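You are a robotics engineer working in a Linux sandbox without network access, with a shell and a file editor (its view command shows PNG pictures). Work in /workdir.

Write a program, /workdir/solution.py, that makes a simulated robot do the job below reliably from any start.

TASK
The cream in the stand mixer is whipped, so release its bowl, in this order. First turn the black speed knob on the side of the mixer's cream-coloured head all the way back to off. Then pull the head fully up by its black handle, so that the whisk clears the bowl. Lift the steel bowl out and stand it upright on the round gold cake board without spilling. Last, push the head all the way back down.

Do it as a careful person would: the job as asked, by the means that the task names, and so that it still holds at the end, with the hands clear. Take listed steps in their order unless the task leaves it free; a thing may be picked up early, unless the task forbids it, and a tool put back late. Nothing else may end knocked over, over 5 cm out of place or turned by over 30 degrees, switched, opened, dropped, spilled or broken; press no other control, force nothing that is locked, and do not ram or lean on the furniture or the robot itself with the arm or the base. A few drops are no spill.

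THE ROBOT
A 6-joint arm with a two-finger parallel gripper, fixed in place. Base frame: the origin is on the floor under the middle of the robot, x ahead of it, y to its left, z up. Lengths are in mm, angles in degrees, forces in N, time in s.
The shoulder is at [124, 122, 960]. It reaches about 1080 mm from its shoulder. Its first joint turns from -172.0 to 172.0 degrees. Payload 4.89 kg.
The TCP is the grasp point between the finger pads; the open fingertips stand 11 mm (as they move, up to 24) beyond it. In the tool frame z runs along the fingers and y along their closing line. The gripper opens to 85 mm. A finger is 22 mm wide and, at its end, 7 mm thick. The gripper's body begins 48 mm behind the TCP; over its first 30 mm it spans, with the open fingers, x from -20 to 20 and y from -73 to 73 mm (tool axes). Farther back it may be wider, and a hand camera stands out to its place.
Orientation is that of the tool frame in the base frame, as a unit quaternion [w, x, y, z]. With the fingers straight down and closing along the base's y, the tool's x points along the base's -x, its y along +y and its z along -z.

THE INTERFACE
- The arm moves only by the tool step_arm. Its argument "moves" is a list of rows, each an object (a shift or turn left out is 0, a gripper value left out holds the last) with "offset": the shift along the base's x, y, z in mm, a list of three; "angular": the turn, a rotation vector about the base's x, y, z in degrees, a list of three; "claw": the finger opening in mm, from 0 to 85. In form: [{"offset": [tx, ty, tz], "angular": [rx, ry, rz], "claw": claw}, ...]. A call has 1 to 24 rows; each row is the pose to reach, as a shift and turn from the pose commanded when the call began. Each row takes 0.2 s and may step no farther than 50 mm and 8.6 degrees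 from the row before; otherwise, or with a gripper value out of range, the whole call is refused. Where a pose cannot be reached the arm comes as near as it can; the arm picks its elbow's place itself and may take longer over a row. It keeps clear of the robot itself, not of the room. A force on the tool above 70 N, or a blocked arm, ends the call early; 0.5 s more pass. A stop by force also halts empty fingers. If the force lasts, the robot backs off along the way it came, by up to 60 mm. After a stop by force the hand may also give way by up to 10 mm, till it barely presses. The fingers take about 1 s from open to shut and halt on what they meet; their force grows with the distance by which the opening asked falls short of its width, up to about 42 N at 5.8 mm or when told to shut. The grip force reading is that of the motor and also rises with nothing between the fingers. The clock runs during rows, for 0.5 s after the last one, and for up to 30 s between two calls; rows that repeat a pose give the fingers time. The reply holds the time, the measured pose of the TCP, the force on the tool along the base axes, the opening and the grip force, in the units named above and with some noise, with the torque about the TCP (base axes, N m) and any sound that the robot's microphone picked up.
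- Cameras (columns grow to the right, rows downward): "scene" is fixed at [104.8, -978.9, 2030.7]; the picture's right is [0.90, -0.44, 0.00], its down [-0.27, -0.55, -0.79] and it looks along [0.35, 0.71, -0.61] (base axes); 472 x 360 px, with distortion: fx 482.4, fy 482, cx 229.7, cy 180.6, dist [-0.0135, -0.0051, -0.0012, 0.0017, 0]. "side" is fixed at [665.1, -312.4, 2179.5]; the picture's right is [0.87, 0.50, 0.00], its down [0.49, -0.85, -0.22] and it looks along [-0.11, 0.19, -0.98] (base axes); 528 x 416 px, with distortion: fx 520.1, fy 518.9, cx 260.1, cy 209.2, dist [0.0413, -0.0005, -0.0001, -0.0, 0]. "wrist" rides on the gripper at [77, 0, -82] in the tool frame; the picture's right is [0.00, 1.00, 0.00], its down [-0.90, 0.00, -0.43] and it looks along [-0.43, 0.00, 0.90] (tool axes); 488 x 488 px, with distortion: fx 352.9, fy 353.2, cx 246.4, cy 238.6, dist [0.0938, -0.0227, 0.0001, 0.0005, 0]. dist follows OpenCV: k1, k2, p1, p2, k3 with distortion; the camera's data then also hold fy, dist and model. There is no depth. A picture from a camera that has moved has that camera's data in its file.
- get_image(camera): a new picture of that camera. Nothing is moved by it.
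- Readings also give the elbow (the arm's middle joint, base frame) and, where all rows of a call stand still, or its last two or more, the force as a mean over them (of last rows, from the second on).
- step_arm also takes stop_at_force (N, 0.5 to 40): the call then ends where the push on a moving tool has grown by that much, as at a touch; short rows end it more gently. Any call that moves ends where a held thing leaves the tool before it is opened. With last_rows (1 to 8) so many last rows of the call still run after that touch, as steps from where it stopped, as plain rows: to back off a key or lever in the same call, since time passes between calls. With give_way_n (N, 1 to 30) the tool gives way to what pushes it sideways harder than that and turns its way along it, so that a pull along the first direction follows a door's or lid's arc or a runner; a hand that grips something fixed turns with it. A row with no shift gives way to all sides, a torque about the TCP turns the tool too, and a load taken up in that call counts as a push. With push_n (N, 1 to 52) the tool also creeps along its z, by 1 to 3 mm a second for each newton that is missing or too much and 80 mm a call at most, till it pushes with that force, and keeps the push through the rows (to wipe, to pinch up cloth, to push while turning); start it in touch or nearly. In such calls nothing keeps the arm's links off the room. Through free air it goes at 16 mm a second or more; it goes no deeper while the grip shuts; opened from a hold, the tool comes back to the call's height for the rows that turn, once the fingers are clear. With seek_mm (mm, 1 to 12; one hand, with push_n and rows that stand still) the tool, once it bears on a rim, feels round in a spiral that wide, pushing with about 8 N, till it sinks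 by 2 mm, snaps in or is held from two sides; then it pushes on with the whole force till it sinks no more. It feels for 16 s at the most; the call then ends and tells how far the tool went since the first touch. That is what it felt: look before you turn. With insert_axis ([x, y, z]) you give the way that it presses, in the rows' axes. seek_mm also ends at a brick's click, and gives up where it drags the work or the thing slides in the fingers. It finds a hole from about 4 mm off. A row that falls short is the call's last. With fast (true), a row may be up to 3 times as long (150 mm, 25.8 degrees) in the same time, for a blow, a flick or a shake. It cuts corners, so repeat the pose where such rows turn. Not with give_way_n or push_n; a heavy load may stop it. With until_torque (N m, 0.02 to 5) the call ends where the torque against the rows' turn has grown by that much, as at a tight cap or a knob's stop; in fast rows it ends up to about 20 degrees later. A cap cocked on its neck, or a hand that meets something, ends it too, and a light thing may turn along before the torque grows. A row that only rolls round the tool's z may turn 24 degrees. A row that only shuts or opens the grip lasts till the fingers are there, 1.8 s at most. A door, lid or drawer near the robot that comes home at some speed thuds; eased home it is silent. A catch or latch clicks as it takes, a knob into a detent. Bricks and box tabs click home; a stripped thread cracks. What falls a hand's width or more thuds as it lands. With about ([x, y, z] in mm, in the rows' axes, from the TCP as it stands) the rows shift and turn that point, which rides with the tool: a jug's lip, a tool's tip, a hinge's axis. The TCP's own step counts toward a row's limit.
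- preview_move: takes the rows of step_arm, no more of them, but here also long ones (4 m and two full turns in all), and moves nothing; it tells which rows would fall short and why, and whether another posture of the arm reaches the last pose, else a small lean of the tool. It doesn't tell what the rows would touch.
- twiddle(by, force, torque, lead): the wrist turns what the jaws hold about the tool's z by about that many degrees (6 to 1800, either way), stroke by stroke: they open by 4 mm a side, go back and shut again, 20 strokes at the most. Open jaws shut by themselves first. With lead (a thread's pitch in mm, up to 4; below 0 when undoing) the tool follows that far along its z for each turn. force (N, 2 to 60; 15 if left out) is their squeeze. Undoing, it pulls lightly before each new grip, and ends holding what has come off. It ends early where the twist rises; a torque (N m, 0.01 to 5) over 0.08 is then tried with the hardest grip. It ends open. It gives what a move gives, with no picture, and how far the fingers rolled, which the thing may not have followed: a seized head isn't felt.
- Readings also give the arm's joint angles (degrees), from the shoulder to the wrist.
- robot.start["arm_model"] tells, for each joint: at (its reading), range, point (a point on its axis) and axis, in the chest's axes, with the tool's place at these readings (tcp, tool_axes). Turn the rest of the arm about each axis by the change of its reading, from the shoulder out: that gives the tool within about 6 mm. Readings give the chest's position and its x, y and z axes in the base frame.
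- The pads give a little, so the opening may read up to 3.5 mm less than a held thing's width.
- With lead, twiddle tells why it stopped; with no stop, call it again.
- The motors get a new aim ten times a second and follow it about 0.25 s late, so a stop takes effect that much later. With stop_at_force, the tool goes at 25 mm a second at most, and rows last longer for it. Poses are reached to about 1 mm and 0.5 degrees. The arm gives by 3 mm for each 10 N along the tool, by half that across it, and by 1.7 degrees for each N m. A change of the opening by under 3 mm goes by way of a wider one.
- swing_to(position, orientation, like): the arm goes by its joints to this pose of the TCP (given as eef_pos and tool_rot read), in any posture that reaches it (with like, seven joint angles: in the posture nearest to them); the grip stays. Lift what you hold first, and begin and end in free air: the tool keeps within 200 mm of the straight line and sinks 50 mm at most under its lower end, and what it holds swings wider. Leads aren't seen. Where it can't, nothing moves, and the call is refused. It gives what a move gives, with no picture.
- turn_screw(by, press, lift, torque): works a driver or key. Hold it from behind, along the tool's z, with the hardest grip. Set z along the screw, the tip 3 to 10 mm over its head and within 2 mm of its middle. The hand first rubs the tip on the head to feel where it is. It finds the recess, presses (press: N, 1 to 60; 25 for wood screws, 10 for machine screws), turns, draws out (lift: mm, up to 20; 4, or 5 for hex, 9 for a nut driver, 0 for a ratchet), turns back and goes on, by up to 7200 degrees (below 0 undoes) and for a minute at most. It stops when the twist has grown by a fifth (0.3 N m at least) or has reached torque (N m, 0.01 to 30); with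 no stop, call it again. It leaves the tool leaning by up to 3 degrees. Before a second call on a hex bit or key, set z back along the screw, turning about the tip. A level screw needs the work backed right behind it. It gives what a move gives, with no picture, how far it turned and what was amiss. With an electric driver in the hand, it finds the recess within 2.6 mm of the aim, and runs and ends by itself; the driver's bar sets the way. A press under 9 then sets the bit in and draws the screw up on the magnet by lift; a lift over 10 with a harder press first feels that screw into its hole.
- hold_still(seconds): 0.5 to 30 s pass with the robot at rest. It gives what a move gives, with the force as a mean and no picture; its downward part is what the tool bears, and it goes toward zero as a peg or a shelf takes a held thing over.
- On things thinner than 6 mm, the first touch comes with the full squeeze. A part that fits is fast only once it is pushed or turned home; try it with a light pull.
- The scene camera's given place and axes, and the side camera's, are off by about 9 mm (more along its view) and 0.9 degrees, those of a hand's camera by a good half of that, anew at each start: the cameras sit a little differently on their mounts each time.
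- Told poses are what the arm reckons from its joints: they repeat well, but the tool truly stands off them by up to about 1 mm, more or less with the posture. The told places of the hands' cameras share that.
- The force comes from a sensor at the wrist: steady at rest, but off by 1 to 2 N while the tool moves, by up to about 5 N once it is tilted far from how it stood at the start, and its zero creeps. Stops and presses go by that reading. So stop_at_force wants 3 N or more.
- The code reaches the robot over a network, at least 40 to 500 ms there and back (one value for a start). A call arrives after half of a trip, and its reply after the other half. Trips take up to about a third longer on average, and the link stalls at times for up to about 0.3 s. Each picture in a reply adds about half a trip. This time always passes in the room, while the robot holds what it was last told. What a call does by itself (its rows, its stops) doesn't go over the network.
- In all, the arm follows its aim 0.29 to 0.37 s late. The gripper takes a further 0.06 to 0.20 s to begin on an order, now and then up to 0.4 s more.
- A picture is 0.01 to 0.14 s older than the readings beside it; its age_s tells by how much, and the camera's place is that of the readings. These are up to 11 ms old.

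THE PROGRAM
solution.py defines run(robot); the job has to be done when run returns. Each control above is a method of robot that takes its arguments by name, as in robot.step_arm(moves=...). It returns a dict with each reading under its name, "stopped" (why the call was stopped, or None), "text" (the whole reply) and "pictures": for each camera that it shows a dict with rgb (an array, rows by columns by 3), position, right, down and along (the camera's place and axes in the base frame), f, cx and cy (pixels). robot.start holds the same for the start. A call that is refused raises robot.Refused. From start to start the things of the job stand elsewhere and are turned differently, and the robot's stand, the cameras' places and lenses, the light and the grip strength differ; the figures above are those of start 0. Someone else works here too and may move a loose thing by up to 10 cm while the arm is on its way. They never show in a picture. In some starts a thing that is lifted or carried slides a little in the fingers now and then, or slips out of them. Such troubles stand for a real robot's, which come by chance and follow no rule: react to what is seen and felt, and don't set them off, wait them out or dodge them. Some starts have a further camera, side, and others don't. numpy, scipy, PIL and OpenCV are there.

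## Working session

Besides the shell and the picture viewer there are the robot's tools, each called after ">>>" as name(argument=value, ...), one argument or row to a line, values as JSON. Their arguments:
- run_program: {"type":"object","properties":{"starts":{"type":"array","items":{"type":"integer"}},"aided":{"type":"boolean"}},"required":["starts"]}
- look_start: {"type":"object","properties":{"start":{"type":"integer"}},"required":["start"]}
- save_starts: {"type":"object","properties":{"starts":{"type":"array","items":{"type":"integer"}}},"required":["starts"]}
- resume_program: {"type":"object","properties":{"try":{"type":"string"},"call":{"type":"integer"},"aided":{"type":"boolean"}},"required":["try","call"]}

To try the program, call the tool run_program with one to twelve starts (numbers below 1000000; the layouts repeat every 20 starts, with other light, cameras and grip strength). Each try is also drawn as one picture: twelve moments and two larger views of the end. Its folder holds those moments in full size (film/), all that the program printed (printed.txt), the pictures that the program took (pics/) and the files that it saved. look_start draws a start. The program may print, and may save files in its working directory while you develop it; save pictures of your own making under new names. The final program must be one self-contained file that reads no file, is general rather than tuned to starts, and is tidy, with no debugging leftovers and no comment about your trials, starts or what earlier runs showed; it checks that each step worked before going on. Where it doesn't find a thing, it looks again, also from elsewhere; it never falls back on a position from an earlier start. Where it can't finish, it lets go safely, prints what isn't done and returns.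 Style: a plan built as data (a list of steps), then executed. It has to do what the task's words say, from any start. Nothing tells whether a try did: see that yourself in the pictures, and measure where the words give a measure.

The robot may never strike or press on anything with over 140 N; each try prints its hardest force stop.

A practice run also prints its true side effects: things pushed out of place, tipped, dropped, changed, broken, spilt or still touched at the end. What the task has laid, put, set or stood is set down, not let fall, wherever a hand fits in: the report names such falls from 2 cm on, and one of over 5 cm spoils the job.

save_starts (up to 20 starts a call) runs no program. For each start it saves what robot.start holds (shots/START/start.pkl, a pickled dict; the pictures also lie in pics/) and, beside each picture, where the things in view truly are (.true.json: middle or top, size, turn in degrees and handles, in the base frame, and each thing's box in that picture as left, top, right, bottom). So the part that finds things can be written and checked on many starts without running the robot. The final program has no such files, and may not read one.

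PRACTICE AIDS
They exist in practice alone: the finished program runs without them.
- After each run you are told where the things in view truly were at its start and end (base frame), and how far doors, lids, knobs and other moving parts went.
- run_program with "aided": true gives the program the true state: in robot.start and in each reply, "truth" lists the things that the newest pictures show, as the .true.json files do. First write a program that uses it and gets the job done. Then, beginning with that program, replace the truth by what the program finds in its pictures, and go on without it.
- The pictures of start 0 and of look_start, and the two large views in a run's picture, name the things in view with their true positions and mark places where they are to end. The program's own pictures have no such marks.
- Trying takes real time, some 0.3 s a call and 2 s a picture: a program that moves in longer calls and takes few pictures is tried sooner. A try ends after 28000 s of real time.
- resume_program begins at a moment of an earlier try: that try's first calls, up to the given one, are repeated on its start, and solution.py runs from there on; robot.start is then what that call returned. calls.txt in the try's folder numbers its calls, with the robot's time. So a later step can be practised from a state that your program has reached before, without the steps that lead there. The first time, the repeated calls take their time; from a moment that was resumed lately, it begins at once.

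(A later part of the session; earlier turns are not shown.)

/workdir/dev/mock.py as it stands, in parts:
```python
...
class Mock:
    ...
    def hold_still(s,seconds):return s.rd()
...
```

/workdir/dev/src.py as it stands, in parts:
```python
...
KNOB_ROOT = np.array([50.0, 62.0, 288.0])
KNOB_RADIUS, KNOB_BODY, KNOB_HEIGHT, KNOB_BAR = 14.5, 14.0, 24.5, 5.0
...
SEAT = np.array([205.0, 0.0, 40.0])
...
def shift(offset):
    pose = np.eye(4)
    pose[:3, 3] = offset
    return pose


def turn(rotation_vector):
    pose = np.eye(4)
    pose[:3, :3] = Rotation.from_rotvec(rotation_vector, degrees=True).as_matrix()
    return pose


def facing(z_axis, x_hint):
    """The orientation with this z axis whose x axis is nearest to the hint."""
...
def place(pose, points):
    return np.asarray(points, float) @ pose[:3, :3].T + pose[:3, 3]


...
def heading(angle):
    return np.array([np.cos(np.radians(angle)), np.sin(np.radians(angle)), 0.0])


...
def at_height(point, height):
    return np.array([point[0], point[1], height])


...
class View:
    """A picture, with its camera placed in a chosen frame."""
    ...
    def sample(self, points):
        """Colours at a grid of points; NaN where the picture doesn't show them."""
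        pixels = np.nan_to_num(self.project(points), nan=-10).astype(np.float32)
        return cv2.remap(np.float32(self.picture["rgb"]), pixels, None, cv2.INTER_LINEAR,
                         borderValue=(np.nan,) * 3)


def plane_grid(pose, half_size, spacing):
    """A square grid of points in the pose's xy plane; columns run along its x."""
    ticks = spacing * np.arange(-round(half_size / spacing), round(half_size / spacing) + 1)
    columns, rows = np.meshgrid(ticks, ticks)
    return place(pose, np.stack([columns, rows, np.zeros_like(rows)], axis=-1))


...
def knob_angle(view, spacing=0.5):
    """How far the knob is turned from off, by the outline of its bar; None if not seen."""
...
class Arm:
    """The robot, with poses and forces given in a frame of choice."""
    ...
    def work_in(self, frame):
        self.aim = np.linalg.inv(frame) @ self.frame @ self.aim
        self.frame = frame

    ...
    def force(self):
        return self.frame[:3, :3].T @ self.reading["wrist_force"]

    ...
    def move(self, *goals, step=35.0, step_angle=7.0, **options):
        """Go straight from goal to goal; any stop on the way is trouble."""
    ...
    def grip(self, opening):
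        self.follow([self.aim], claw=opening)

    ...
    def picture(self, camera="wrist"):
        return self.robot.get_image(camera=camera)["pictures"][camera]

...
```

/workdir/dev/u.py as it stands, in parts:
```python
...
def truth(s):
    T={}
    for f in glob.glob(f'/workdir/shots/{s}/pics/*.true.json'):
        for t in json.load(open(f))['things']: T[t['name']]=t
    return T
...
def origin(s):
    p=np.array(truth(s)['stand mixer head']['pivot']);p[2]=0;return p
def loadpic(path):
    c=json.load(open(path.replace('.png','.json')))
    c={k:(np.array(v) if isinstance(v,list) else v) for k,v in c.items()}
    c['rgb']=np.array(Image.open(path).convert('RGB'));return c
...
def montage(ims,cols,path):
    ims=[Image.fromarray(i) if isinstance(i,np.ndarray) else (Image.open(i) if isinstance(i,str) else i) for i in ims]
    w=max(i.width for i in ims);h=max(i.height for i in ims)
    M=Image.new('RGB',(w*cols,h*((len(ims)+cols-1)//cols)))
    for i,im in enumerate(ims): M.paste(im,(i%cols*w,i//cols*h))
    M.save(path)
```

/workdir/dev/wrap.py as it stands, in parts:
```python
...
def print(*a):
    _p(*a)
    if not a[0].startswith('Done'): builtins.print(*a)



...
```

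View /workdir/pics/o.png

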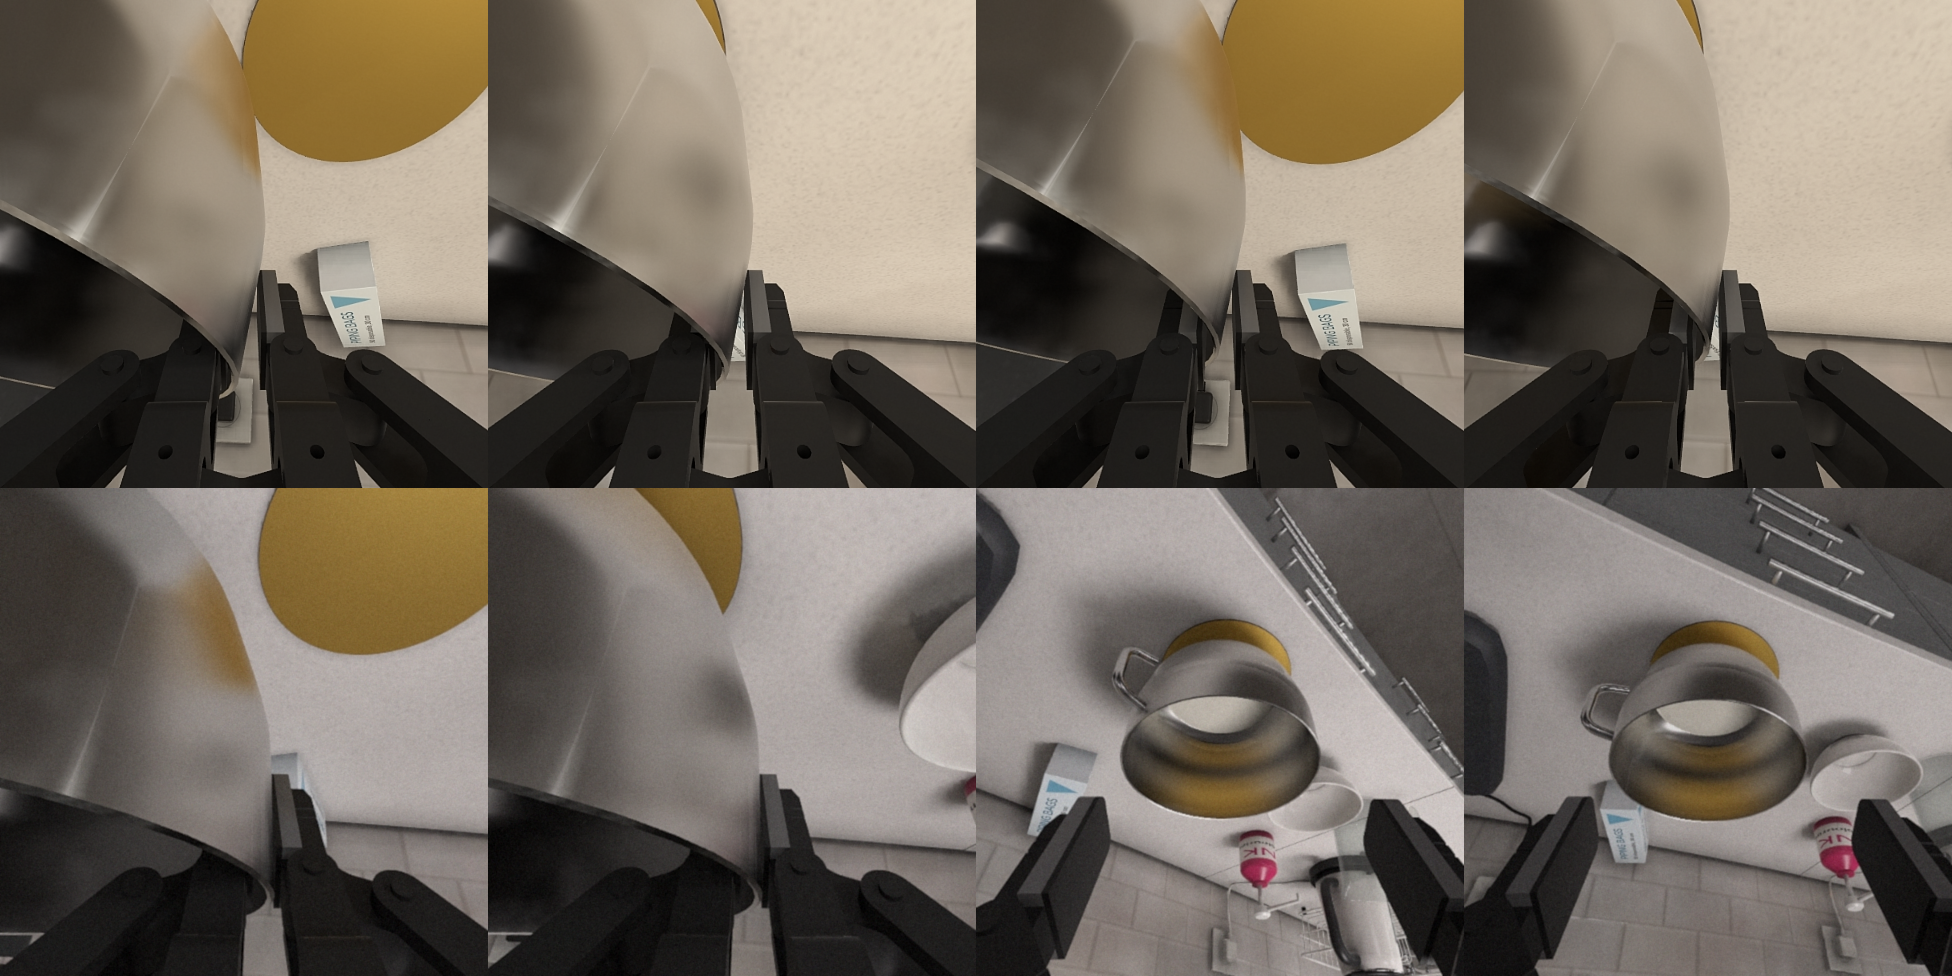

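```bash
cd /workdir/dev; sed -n 1,45p head.py | cut -c1-330; python3 -c "
from u import *
print(truth(6)['mixer bowl'])"; sed -n 40,46p ../runs/007_start26/calls.txt
```

```text
import numpy as np, pickle
from scipy.spatial.transform import Rotation as Rot
RM=np.array([[-1,1,0],[-1,-1,0],[0,0,2**.5]]).T/2**.5
def toolR(z,x):
    z=np.array(z,float);z/=np.linalg.norm(z);x=np.array(x,float);x-=z*(x@z);x/=np.linalg.norm(x)
    return np.c_[x,np.cross(z,x),z]
def camview(pos,target,side):
    a=np.array(target,float)-pos;Rc=toolR(a,side)
    R=Rc@Rot.from_rotvec([0,np.radians(25.5),0]).as_matrix()
    return np.array(pos)-R@[77,0,-82],R
def rot(ax,deg): return Rot.from_rotvec(np.array(ax,float)/np.linalg.norm(ax)*np.radians(deg)).as_matrix()
np.set_printoptions(suppress=True)
class A:
    tr=()
    def __init__(s,robot,O):
        s.r=robot;s.O=np.array(O,float);s.last=robot.start;s.p,s.R=s.meas()
    def meas(s):
        w,x,y,z=s.last['tool_rot']
        return RM.T@(np.array(s.last['eef_pos'])-s.O),RM.T@Rot.from_quat([x,y,z,w]).as_matrix()
    def log(s,tag):
        p,R=s.meas();l=s.last
        print(tag,'t',l['t'],'p',p.round(1),'dp',(p-s.p).round(1),'dr',np.degrees(Rot.from_matrix(R@s.R.T).as_rotvec()).round(1),'F',(RM.T@l['wrist_force']).round(1),'T',(RM.T@l['wrist_torque']).round(2),'w',l['gripper_width'],l['grip_force'],'q',np.round(l['joint angles']),l['stopped'],{k:v for k,v in l.items() if 'sound' in k 
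    def path(s,poses,claw=None,tag='',**kw):
        while poses:
            ch,poses=poses[:24],poses[24:]
            rows=[dict(offset=(RM@(p-s.p)).tolist(),angular=(RM@np.degrees(Rot.from_matrix(R@s.R.T).as_rotvec())).tolist(),**({} if claw is None else dict(claw=claw))) for p,R in ch]
            s.last=s.r.step_arm(moves=rows,**kw);s.p,s.R=ch[-1]
            s.log(tag)
            extra=[x for x in s.last['text'].split('\n') if x.split(':')[0] not in ('t','eef_pos','tool_rot','wrist_force','wrist_torque','gripper_width','grip_force','joint angles','elbow','chest position','chest axes',"joints allow a turn about the tool's z of")]
            if extra: print('      >>',extra)
            if 'truth' in s.last and s.tr: print('      ',[(t['name'][-4:],t.get('now') if 'now' in t else ((RM.T@(t['centre']-s.O)).round().tolist(),t.get('tilt'),t.get('yaw'))) for t in s.last['truth'] if t['name'][-4:] in s.tr])
            if s.last['stopped'] or any('reach' in x for x in extra): s.p,s.R=s.meas();return False
            if 0: print(s.last['text']);s.p,s.R=s.meas();return False
        return True
    def go(s,p,R=None,step=40,turn=7,**kw):
        R=s.R if R is None else R;p=np.array(p,float);rv=Rot.from_matrix(R@s.R.T).as_rotvec()
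        n=int(max(np.linalg.norm(p-s.p)/step,np.degrees(np.linalg.norm(rv))/turn))+1
        return s.path([(s.p+(p-s.p)*i/n,Rot.from_rotvec(rv*i/n).as_matrix()@s.R) for i in range(1,n+1)],**kw)
    def grip(s,w): s.path([(s.p,s.R)],claw=w,tag='grip')
    def pic(s,cam='wrist'):
        r=s.r.get_image(camera=cam)
        if 0: print('   truth',[(t['name'][-4:],t.get('now'),(RM.T@(t['centre']-s.O)).round().tolist(),t.get('tilt')) for t in r['truth']])
        return r

def knob(beta,phi,back=0):
{'name': 'mixer bowl', 'centre': [664.0, -224.0, 1026.0], 'size': [237.0, 200.0, 150.0], 'yaw': -135.0, 'tilt': 0, 'foot_top_z': [950.0, 1101.0], 'handles': [[585.0, -303.0, 1050.0]], 'box': [210, 215, 280, 289]}
40 85.7 s get_image
41 89.4 s step_arm
42 89.7 s get_image
43 91.8 s step_arm
44 92.1 s get_image
45 95.2 s step_arm
46 98.7 s step_arm
```

```bash
cd /workdir/dev; cat > exp1.py <<'E'


RM=np.array([[-1,1,0],[-1,-1,0],[0,0,2**.5]]).T/2**.5
def run(robot):
    np.set_printoptions(suppress=True)
    a=Arm(robot);M=np.eye(4);M[:3,:3]=RM;M[:3,3]=ORIGIN;a.work_in(M)
    def bowl():
        for t in a.reading['truth']:
            if t['name']=='mixer bowl':
                c=place(np.linalg.inv(M),t['centre']);yaw=t['yaw']-135
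                return c-18.5*heading(yaw),(yaw+270+180)%360-180,t['tilt'],t['foot_top_z'][0]-950
    def rp(foot,b,lean,depth,tilt,clear=0):
        return shift(foot)@turn((b+90)*Z)@shift([0,-96,150-depth])@turn(tilt*X)@turn(lean*Y)@facing(-Z,X)@shift(-clear*Z)
    def st(tag):
        c,y,t,f=bowl();print('   ',tag,'w',a.opening,a.reading['grip_force'],'c',c.round(),'yaw',y,'tilt',t,'foot',f,'F',a.force.round(1),'T',(RM.T@a.reading['wrist_torque']).round(2))
    a.move(rp(SEAT,-90,42,15,3,190),claw=30)
    for b,lean,depth,tilt in TRIALS:
        c,yaw,_,_=bowl();foot=at_height(c,40);B=b+yaw
        print('TRIAL',b,lean,depth,tilt)
        a.move(rp(foot,B,42,15,3,65),claw=30)
        a.move(rp(foot,B,lean,depth,tilt),step=12)
        a.grip(0);st('grip')
        a.move(shift(24*Z)@a.aim,step=3);st('lift')
        a.move(shift([20,-40,0])@a.aim,a.aim,step=12);a.reading=robot.hold_still(seconds=8);st('held')
        a.move(shift(-24*Z)@a.aim,step=3)
        a.grip(30);st('open')
        a.move(rp(foot,B,42,15,3,65),step=12)
E
python3 -c "
from u import *
print('ORIGIN=',(origin(6)+[0,0,910]).tolist())
print('TRIALS=',[(-80,20,14,0),(-80,30,15,0),(-80,30,15,3),(-80,30,22,3),(-80,40,15,3),(-85,30,15,3),(-75,30,15,3),(-100,30,15,3),(-80,30,30,6),(-90,30,22,3)])" > t.txt; cat src.py exp1.py t.txt > ../solution.py
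```

```text
(no output)
```

>>> resume_program(
  try="runs/007_start26",
  call=44,
  aided=true,
)

```text
start 26: the program ran to its end; ended at 364 s after 91 calls; force stops 0; side effects: none; picture: runs/008_start26/film.png
truly, at the start (base frame, mm): stand mixer speed dial middle [736.0, -372.0, 1198.0], turned to 40.0 degrees (shut 0.0, open 120.0); stand mixer head middle [735.0, -268.0, 1196.0], turned to -0.0 degrees (shut 0.0, open 50.0); mixer bowl middle [664.0, -224.0, 1026.0], turned -135.0 degrees; cake board middle [822.0, 37.0, 911.0], turned 59.0 degrees
truly, at the end (base frame, mm): stand mixer speed dial middle [778.0, -415.0, 1216.0], turned to 0.0 degrees (shut 0.0, open 120.0); stand mixer head middle [795.0, -328.0, 1271.0], turned to 49.8 degrees (shut 0.0, open 50.0); mixer bowl middle [653.0, -207.0, 1026.0], turned -143.0 degrees; cake board middle [822.0, 37.0, 911.0], turned 59.0 degrees; stand mixer beater middle [674.0, -208.0, 1234.0], turned to 12644.0 degrees (shut 0.0, open 180.0); stand mixer middle [727.0, -260.0, 1022.0], turned -135.0 degrees; stand mixer cord middle [979.0, -345.0, 937.0]; stand mixer plug middle [1051.0, -344.0, 1060.0], turned -135.0 degrees; sealed box of piping bags middle [1091.0, -136.0, 940.0], turned 155.0 degrees; strawberry jam jar middle [1073.0, -168.0, 1411.0], turned -135.0 degrees
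truly, parts that move: stand mixer speed dial turns from 0 (shut) to 120 (open) degrees: 40 at the start, -0 to 40 on the way, 0 at the end; stand mixer head turns from 0 (shut) to 50 (open) degrees: -0 at the start, -0 to 50 on the way, 49.8 at the end; stand mixer beater turns from 0 (shut) to 180 (open) degrees: 6077.4 at the start, 6077.4 to 12644 on the way, 12644 at the end; microwave door turns from 0 (shut) to 100 (open) degrees: 0 at the start, 0 to 0 on the way, 0 at the end
214.  -9. 128.] yaw -6.0 tilt 6 foot 1.0 F [-1.6 -0.6 -6.8] T [-0.69 -0.39 -0.08]
    held w 7.5 23.7 c [213.  -8. 128.] yaw -6.0 tilt 6 foot 1.0 F [-1.3 -0.4 -6.8] T [-0.71 -0.35 -0.03]
    open w 30.0 0.1 c [208.  -6. 116.] yaw -3.0 tilt 0 foot 0.0 F [-1.6 -0.4  1.9] T [ 0.07 -0.34 -0.02]
TRIAL -85 30 15 3
    grip w 6.3 23.4 c [208.  -5. 116.] yaw -2.0 tilt 0 foot 0.0 F [ 0.7 -1.6  1.9] T [-0.04 -0.3  -0.24]
    lift w 8.4 23.7 c [213. -11. 127.] yaw -5.0 tilt 6 foot -2.0 F [-1.9 -0.1 -6.7] T [-0.75 -0.33 -0.02]
    held w 8.4 23.7 c [213. -11. 127.] yaw -6.0 tilt 6 foot -1.0 F [-1.6 -0.4 -6.8] T [-0.73 -0.28 -0.06]
    open w 30.0 0.2 c [210.  -6. 116.] yaw -4.0 tilt 0 foot 0.0 F [-1.5 -0.5  2.1] T [ 0.05 -0.33 -0.07]
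TRIAL -75 30 15 3
    grip w 4.5 21.4 c [211.  -6. 116.] yaw -4.0 tilt 0 foot 0.0 F [-0.4 -0.2  1.7] T [-0.4  -0.4  -0.05]
    lift w 5.1 22.8 c [213.  -8. 136.] yaw -5.0 tilt 2 foot 17.0 F [-1.1 -0.3 -6.4] T [-0.75 -0.41 -0.02]
    held w 5.1 22.7 c [212.  -7. 136.] yaw -5.0 tilt 2 foot 17.0 F [-1.3  0.1 -6.6] T [-0.77 -0.42  0.03]
    open w 30.0 0.0 c [209.  -7. 116.] yaw -2.0 tilt 0 foot 0.0 F [-2.  -0.7  1.7] T [ 0.11 -0.36 -0.04]
TRIAL -100 30 15 3
    grip w 3.6 20.2 c [209.  -6. 116.] yaw -2.0 tilt 0 foot 0.0 F [-1.5 -0.2  1.8] T [-0.45 -0.29 -0.08]
    lift w 3.9 20.6 c [209.  -7. 139.] yaw -2.0 tilt 0 foot 24.0 F [-1.6 -0.6 -7.2] T [-0.72 -0.14 -0.11]
    held w 3.9 20.4 c [209.  -6. 140.] yaw -2.0 tilt 0 foot 25.0 F [-1.4 -1.  -7. ] T [-0.69 -0.07 -0.1 ]
    open w 30.0 0.2 c [209.  -7. 116.] yaw -2.0 tilt 0 foot 0.0 F [-1.8 -0.4  1.4] T [ 0.05 -0.32 -0.07]
TRIAL -80 30 30 6
    grip w 6.3 23.9 c [217.  -6. 117.] yaw -8.0 tilt 1 foot -2.0 F [-0.7  0.  -0.7] T [-0.52 -0.45 -0.08]
    lift w 8.7 24.2 c [224.  -8. 132.] yaw -12.0 tilt 4 foot 10.0 F [-1.6 -0.  -6.7] T [-0.78 -0.27 -0.01]
    held w 8.7 23.1 c [225.  -9. 132.] yaw -12.0 tilt 3 foot 10.0 F [-2.2 -0.5 -6.6] T [-0.72 -0.37 -0.06]
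    open w 30.3 0.0 c [220.  -6. 116.] yaw -8.0 tilt 0 foot 0.0 F [-1.8 -0.7  1.7] T [ 0.09 -0.33 -0.06]
TRIAL -90 30 22 3
    grip w 7.2 23.9 c [221.  -6. 116.] yaw -8.0 tilt 0 foot 0.0 F [-1.1 -1.1  1.9] T [-0.55 -0.31 -0.06]
    lift w 10.8 23.7 c [230. -13. 126.] yaw -14.0 tilt 7 foot -5.0 F [-1.5  0.1 -7. ] T [-0.74 -0.04 -0.03]
    held w 9.9 23.6 c [231. -15. 118.] yaw -12.0 tilt 8 foot -18.0 F [-1.8 -0.8 -4.7] T [-0.5  -0.16 -0.07]
    open w 30.0 0.1 c [222.  -4. 116.] yaw -8.0 tilt 0 foot 0.0 F [-1.8 -0.4  1.9] T [ 0.03 -0.34 -0.04]
```

```bash
cd /workdir; cat runs/008_start26/printed.txt | cut -c1-130 | head -34
```

```text
TRIAL -80 20 14 0
    grip w 3.3 20.1 c [205.   1. 116.] yaw -1.0 tilt 0 foot 0.0 F [-2.9 -0.9  1.4] T [ 0.25 -0.11  0.17]
    lift w 4.5 21.5 c [207.  -4. 131.] yaw -1.0 tilt 4 foot 6.0 F [-1.3 -0.5 -7.3] T [-0.72 -0.37 -0.03]
    held w 4.5 21.8 c [206.  -4. 131.] yaw -1.0 tilt 4 foot 7.0 F [-0.8 -0.4 -7.1] T [-0.73 -0.3  -0.01]
    open w 30.0 0.1 c [207.  -1. 116.] yaw -1.0 tilt 0 foot 0.0 F [-1.6  0.1  0.9] T [-0.01 -0.25  0.01]
TRIAL -80 30 15 0
    grip w 3.6 20.6 c [207.  -1. 116.] yaw -1.0 tilt 0 foot 0.0 F [-1.8 -1.2  1.7] T [ 0.07 -0.33 -0.01]
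    lift w 3.9 20.8 c [207.  -4. 133.] yaw -2.0 tilt 3 foot 11.0 F [-1.8 -0.3 -7. ] T [-0.74 -0.46 -0.03]
    held w 3.9 21.1 c [206.  -4. 134.] yaw -2.0 tilt 3 foot 12.0 F [-1.2 -0.1 -6.7] T [-0.76 -0.39  0.01]
    open w 30.0 0.1 c [207.  -4. 116.] yaw -1.0 tilt 0 foot 0.0 F [-1.3 -0.4  1.5] T [ 0.07 -0.27 -0.03]
TRIAL -80 30 15 3
    grip w 3.9 21.6 c [206.  -3. 116.] yaw -1.0 tilt 0 foot 0.0 F [-0.4 -0.9  1.9] T [-0.04 -0.3  -0.13]
    lift w 4.5 21.5 c [207.  -4. 138.] yaw -2.0 tilt 1 foot 22.0 F [-1.9 -0.4 -6.6] T [-0.75 -0.47 -0.02]
    held w 6.9 23.8 c [209.  -9. 122.] yaw -2.0 tilt 5 foot -6.0 F [-1.  -0.4 -6.5] T [-0.71 -0.37 -0.04]
    open w 30.0 0.0 c [207.  -4. 116.] yaw -2.0 tilt 0 foot 0.0 F [-1.8 -0.5  1.8] T [ 0.08 -0.33 -0.03]
TRIAL -80 30 22 3
    grip w 4.5 21.7 c [209.  -3. 116.] yaw -2.0 tilt 0 foot 0.0 F [-2.3  0.1  2. ] T [-0.2  -0.47  0.  ]
    lift w 6.0 23.7 c [213.  -6. 133.] yaw -5.0 tilt 3 foot 11.0 F [-1.1 -0.4 -6.9] T [-0.7  -0.32 -0.06]
    held w 6.3 24.0 c [213.  -6. 133.] yaw -5.0 tilt 3 foot 12.0 F [-1.3 -0.5 -6.9] T [-0.71 -0.33 -0.04]
    open w 30.0 0.1 c [210.  -4. 116.] yaw -3.0 tilt 0 foot 0.0 F [-1.2 -0.6  2. ] T [ 0.08 -0.31 -0.04]
TRIAL -80 40 15 3
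    grip w 5.1 22.7 c [211.  -4. 116.] yaw -4.0 tilt 0 foot 0.0 F [-2.7 -0.8  2.4] T [-0.26 -0.49  0.01]
    lift w 7.5 24.6 c [214.  -9. 128.] yaw -6.0 tilt 6 foot 1.0 F [-1.6 -0.6 -6.8] T [-0.69 -0.39 -0.08]
    held w 7.5 23.7 c [213.  -8. 128.] yaw -6.0 tilt 6 foot 1.0 F [-1.3 -0.4 -6.8] T [-0.71 -0.35 -0.03]
    open w 30.0 0.1 c [208.  -6. 116.] yaw -3.0 tilt 0 foot 0.0 F [-1.6 -0.4  1.9] T [ 0.07 -0.34 -0.02]
TRIAL -85 30 15 3
    grip w 6.3 23.4 c [208.  -5. 116.] yaw -2.0 tilt 0 foot 0.0 F [ 0.7 -1.6  1.9] T [-0.04 -0.3  -0.24]
    lift w 8.4 23.7 c [213. -11. 127.] yaw -5.0 tilt 6 foot -2.0 F [-1.9 -0.1 -6.7] T [-0.75 -0.33 -0.02]
    held w 8.4 23.7 c [213. -11. 127.] yaw -6.0 tilt 6 foot -1.0 F [-1.6 -0.4 -6.8] T [-0.73 -0.28 -0.06]
    open w 30.0 0.2 c [210.  -6. 116.] yaw -4.0 tilt 0 foot 0.0 F [-1.5 -0.5  2.1] T [ 0.05 -0.33 -0.07]
TRIAL -75 30 15 3
    grip w 4.5 21.4 c [211.  -6. 116.] yaw -4.0 tilt 0 foot 0.0 F [-0.4 -0.2  1.7] T [-0.4  -0.4  -0.05]
    lift w 5.1 22.8 c [213.  -8. 136.] yaw -5.0 tilt 2 foot 17.0 F [-1.1 -0.3 -6.4] T [-0.75 -0.41 -0.02]
    held w 5.1 22.7 c [212.  -7. 136.] yaw -5.0 tilt 2 foot 17.0 F [-1.3  0.1 -6.6] T [-0.77 -0.42  0.03]
```

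```bash
cd /workdir/dev; grep -E "switch_off|swing_head|head_angle" ../runs/007_start27/log.txt | sed 's/  */ /g' | cut -c1-150 | grep -v pic | head -32; ls ../runs/007_start23/pics | grep wrist.png | tr '\n' ' '; cat > t2.py <<'E'
from u import *
import src,re,sys
from src import *
def ctx(run):
    L=open(run+'/log.txt').read()
    m=re.search(r'fit_mixer \[(.*?)\] (\S+) \[(.*?)\]',L)
    M=shift(np.array(m[1].split(),float))@turn(float(m[2])*Z);e=np.array(m[3].split(),float)
    tags=re.findall(r"pic \['(\w+)'",L);files=sorted(glob.glob(run+'/pics/*_wrist.png'))[1:]
    return M,e,list(zip(tags,files))
if __name__=='__main__':
    ims=[]
    for s in (23,24,27):
        M,e,P=ctx(f'../runs/007_start{s}')
        for t,f in P:
            if t=='read_knob':
                v=View(loadpic(f),M,e);face=shift(KNOB_ROOT+KNOB_HEIGHT*Y)@facing(Y,X)
                g=v.sample(plane_grid(face,23,.1));print(s,np.isfinite(g).mean(),knob_angle(v))
                ims+= [v.picture['rgb'],np.uint8(np.nan_to_num(g))]
    montage(ims[:12],4,'../pics/o.png')
E
python3 t2.py
```

```text
 [9] t16 switch_off/carry_out p [130.4 139.8 420.6] F [-0.6 -0.6 -1.3] T [ 0.06 -0.04 -0.03] w 55.2 0.1 q [-57. 75.] 
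 [10] t18 read_knob/switch_off p [ 52.4 195.2 295.5] F [-0.6 -0.6 -2.4] T [-0.18 0.02 0. ] w 55.2 0.1 q [-67. 79.] 
 [12] t20 switch_off/carry_out p [ 50.7 124.5 295.3] F [-0.6 0.7 -2.7] T [-0.3 -0.02 0.03] w 55.2 0.1 q [-58. 66.] 
 [13] t22 approach/switch_off p [ 49.5 90.2 295.8] F [-0.6 0.6 -2.6] T [-0.31 -0.03 0.02] w 55.2 0.1 q [-56. 66.] 
 [14] t24 grip/switch_off p [ 49.5 91.4 296. ] F [-0.7 0.3 -2.8] T [-0.26 -0.06 0.12] w 30.5 15.7 q [-56. 66.] 
 [15] t27 switch_off/carry_out p [ 54. 91.6 295. ] F [ 3.1 0.8 -2.6] T [-0.25 -0.01 0. ] w 30.5 15.4 q [-57. 88.] 
 [16] t29 grip/switch_off p [ 54. 91.6 295. ] F [-1.1 -0.6 -2.6] T [-0.18 0. 0.03] w 55.2 0.1 q [-57. 88.] 
 [17] t31 switch_off/carry_out p [ 52.4 126. 295.3] F [-1.1 -0.3 -2.7] T [-0.21 0.02 0.06] w 55.2 0.0 q [-61. 87.] 
 [18] t32 switch_off/carry_out p [ 49.8 126. 295.7] F [-1. 0. -2.7] T [-0.25 -0.06 0.05] w 55.2 0.0 q [-59. 65.] 
 [19] t34 approach/switch_off p [ 49.8 89.7 296.5] F [-0.8 0.6 -2.7] T [-0.32 -0.05 0.03] w 55.2 0.0 q [-55. 67.] 
 [20] t37 grip/switch_off p [ 49.7 90.9 296.4] F [-0.3 0.4 -2.2] T [-0.25 -0.06 0.03] w 30.5 16.0 q [-56. 66.] 
 [21] t41 switch_off/carry_out p [ 55.1 91. 297. ] F [6.9 1.3 1.5] T [-0.29 -0.25 0.2 ] w 30.0 15.0 q [-57. 88.] ['heard: click']
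 [22] t43 grip/switch_off p [ 55.1 91. 297. ] F [-1.4 -0.3 -2.7] T [-0.22 -0.01 0.08] w 55.2 0.1 q [-57. 88.] 
 [23] t44 switch_off/carry_out p [ 52.3 125.2 295. ] F [-0.9 -0.5 -2.8] T [-0.2 0.03 0.02] w 55.2 0.1 q [-60. 87.] 
 [28] t52 read_head/swing_head p [359.9 0.4 310.3] F [-0.5 -1.6 -0.6] T [ 0.09 -0.04 -0.3 ] w 45.2 0.0 q [ -1. 131.] 
 == head_angle -0.3000000000000238
 [30] t55 approach/swing_head p [308.1 -0.8 290. ] F [ 0.2 -1.9 -1.3] T [ 0.12 0.09 -0.35] w 45.2 0.1 q [ -7. 130.] 
 [31] t57 grip/swing_head p [308.7 -0.9 289.2] F [ 1.8 -1.1 -1.2] T [ 0.29 0.05 -0.25] w 10.8 39.1 q [ -7. 130.] 
 [32] t62 swing_head/raise_head p [167.4 0. 498. ] F [-1.1 0. -5.9] T [ 0.08 -0.24 -0.24] w 10.8 39.1 q [-23. 73.] 
 [33] t65 swing_head/raise_head p [157.8 -0.1 503.6] F [ 3.3 0.3 -7.6] T [ 0.11 -0.01 -0.23] w 10.8 38.9 q [-23. 70.] stopped in row 15: the force on 
 [34] t68 grip/swing_head p [157.8 -0.1 503.6] F [-0.3 -1.3 -0.1] T [ 0.17 -0.09 -0.18] w 45.2 0.0 q [-23. 70.] 
 [35] t69 back_off/swing_head p [179.1 0. 524.8] F [-1.1 -1.1 -0.5] T [ 0.14 -0.11 -0.17] w 45.2 0.1 q [-22. 68.] 
 == head_angle 49.66062953654909
 [72] t136 read_head/swing_head p [197. 1.2 542. ] F [-0.4 -1.1 -0.1] T [ 0.15 -0.08 -0.16] w 45.2 0.0 q [-22. 66.] 
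 == head_angle 49.56062953654906
 [74] t140 approach/swing_head p [158. -0.3 503.6] F [-0.2 -1.1 -0.3] T [ 0.16 -0.03 -0.15] w 45.2 0.0 q [-23. 70.] 
 [75] t141 grip/swing_head p [158.3 -0.3 503.7] F [-0. -1.1 0. ] T [ 0.09 -0.19 -0.12] w 10.8 39.1 q [-23. 70.] 
 [76] t146 swing_head/lower_head p [306.8 -0.8 304.4] F [ 2.4 -4.7 -0.4] T [ 0.21 0.08 -0.25] w 10.8 39.0 q [ -8. 128.] 
 [77] t151 swing_head/lower_head p [310. -0.9 289.2] F [-1.4 -3.2 1.6] T [ 0.13 -0.17 -0.33] w 10.8 38.9 q [ -8. 130.] stopped in row 19: the force on
 [78] t152 grip/swing_head p [308.8 -0.3 289.4] F [-0.3 -1.7 -0.9] T [ 0.11 0.04 -0.33] w 45.2 0.1 q [ -8. 130.] 
 [79] t153 back_off/swing_head p [337.1 0.4 298.8] F [-0.8 -1.3 -0.9] T [ 0.07 0.01 -0.29] w 45.2 0.0 q [ -4. 131.] 
 == head_angle -0.2871624929648875
000_wrist.png 002_wrist.png 005_wrist.png 007_wrist.png 010_wrist.png 013_wrist.png 015_wrist.png 033_wrist.png 035_wrist.png 040_wrist.png 051_wrist.png 055_wrist.png 058_wrist.png 060_wrist.png 072_wrist.png 076_wrist.png 080_wrist.png 084_wrist.png 087_wrist.png 091_wrist.png 103_wrist.png 105_wrist.png 109_wrist.png 118_wrist.png 23 0.9783597856211856 None
23 1.0 42
23 0.988278805388644 None
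23 1.0 2
24 1.0 44
24 1.0 1
27 1.0 44
27 1.0 1
```

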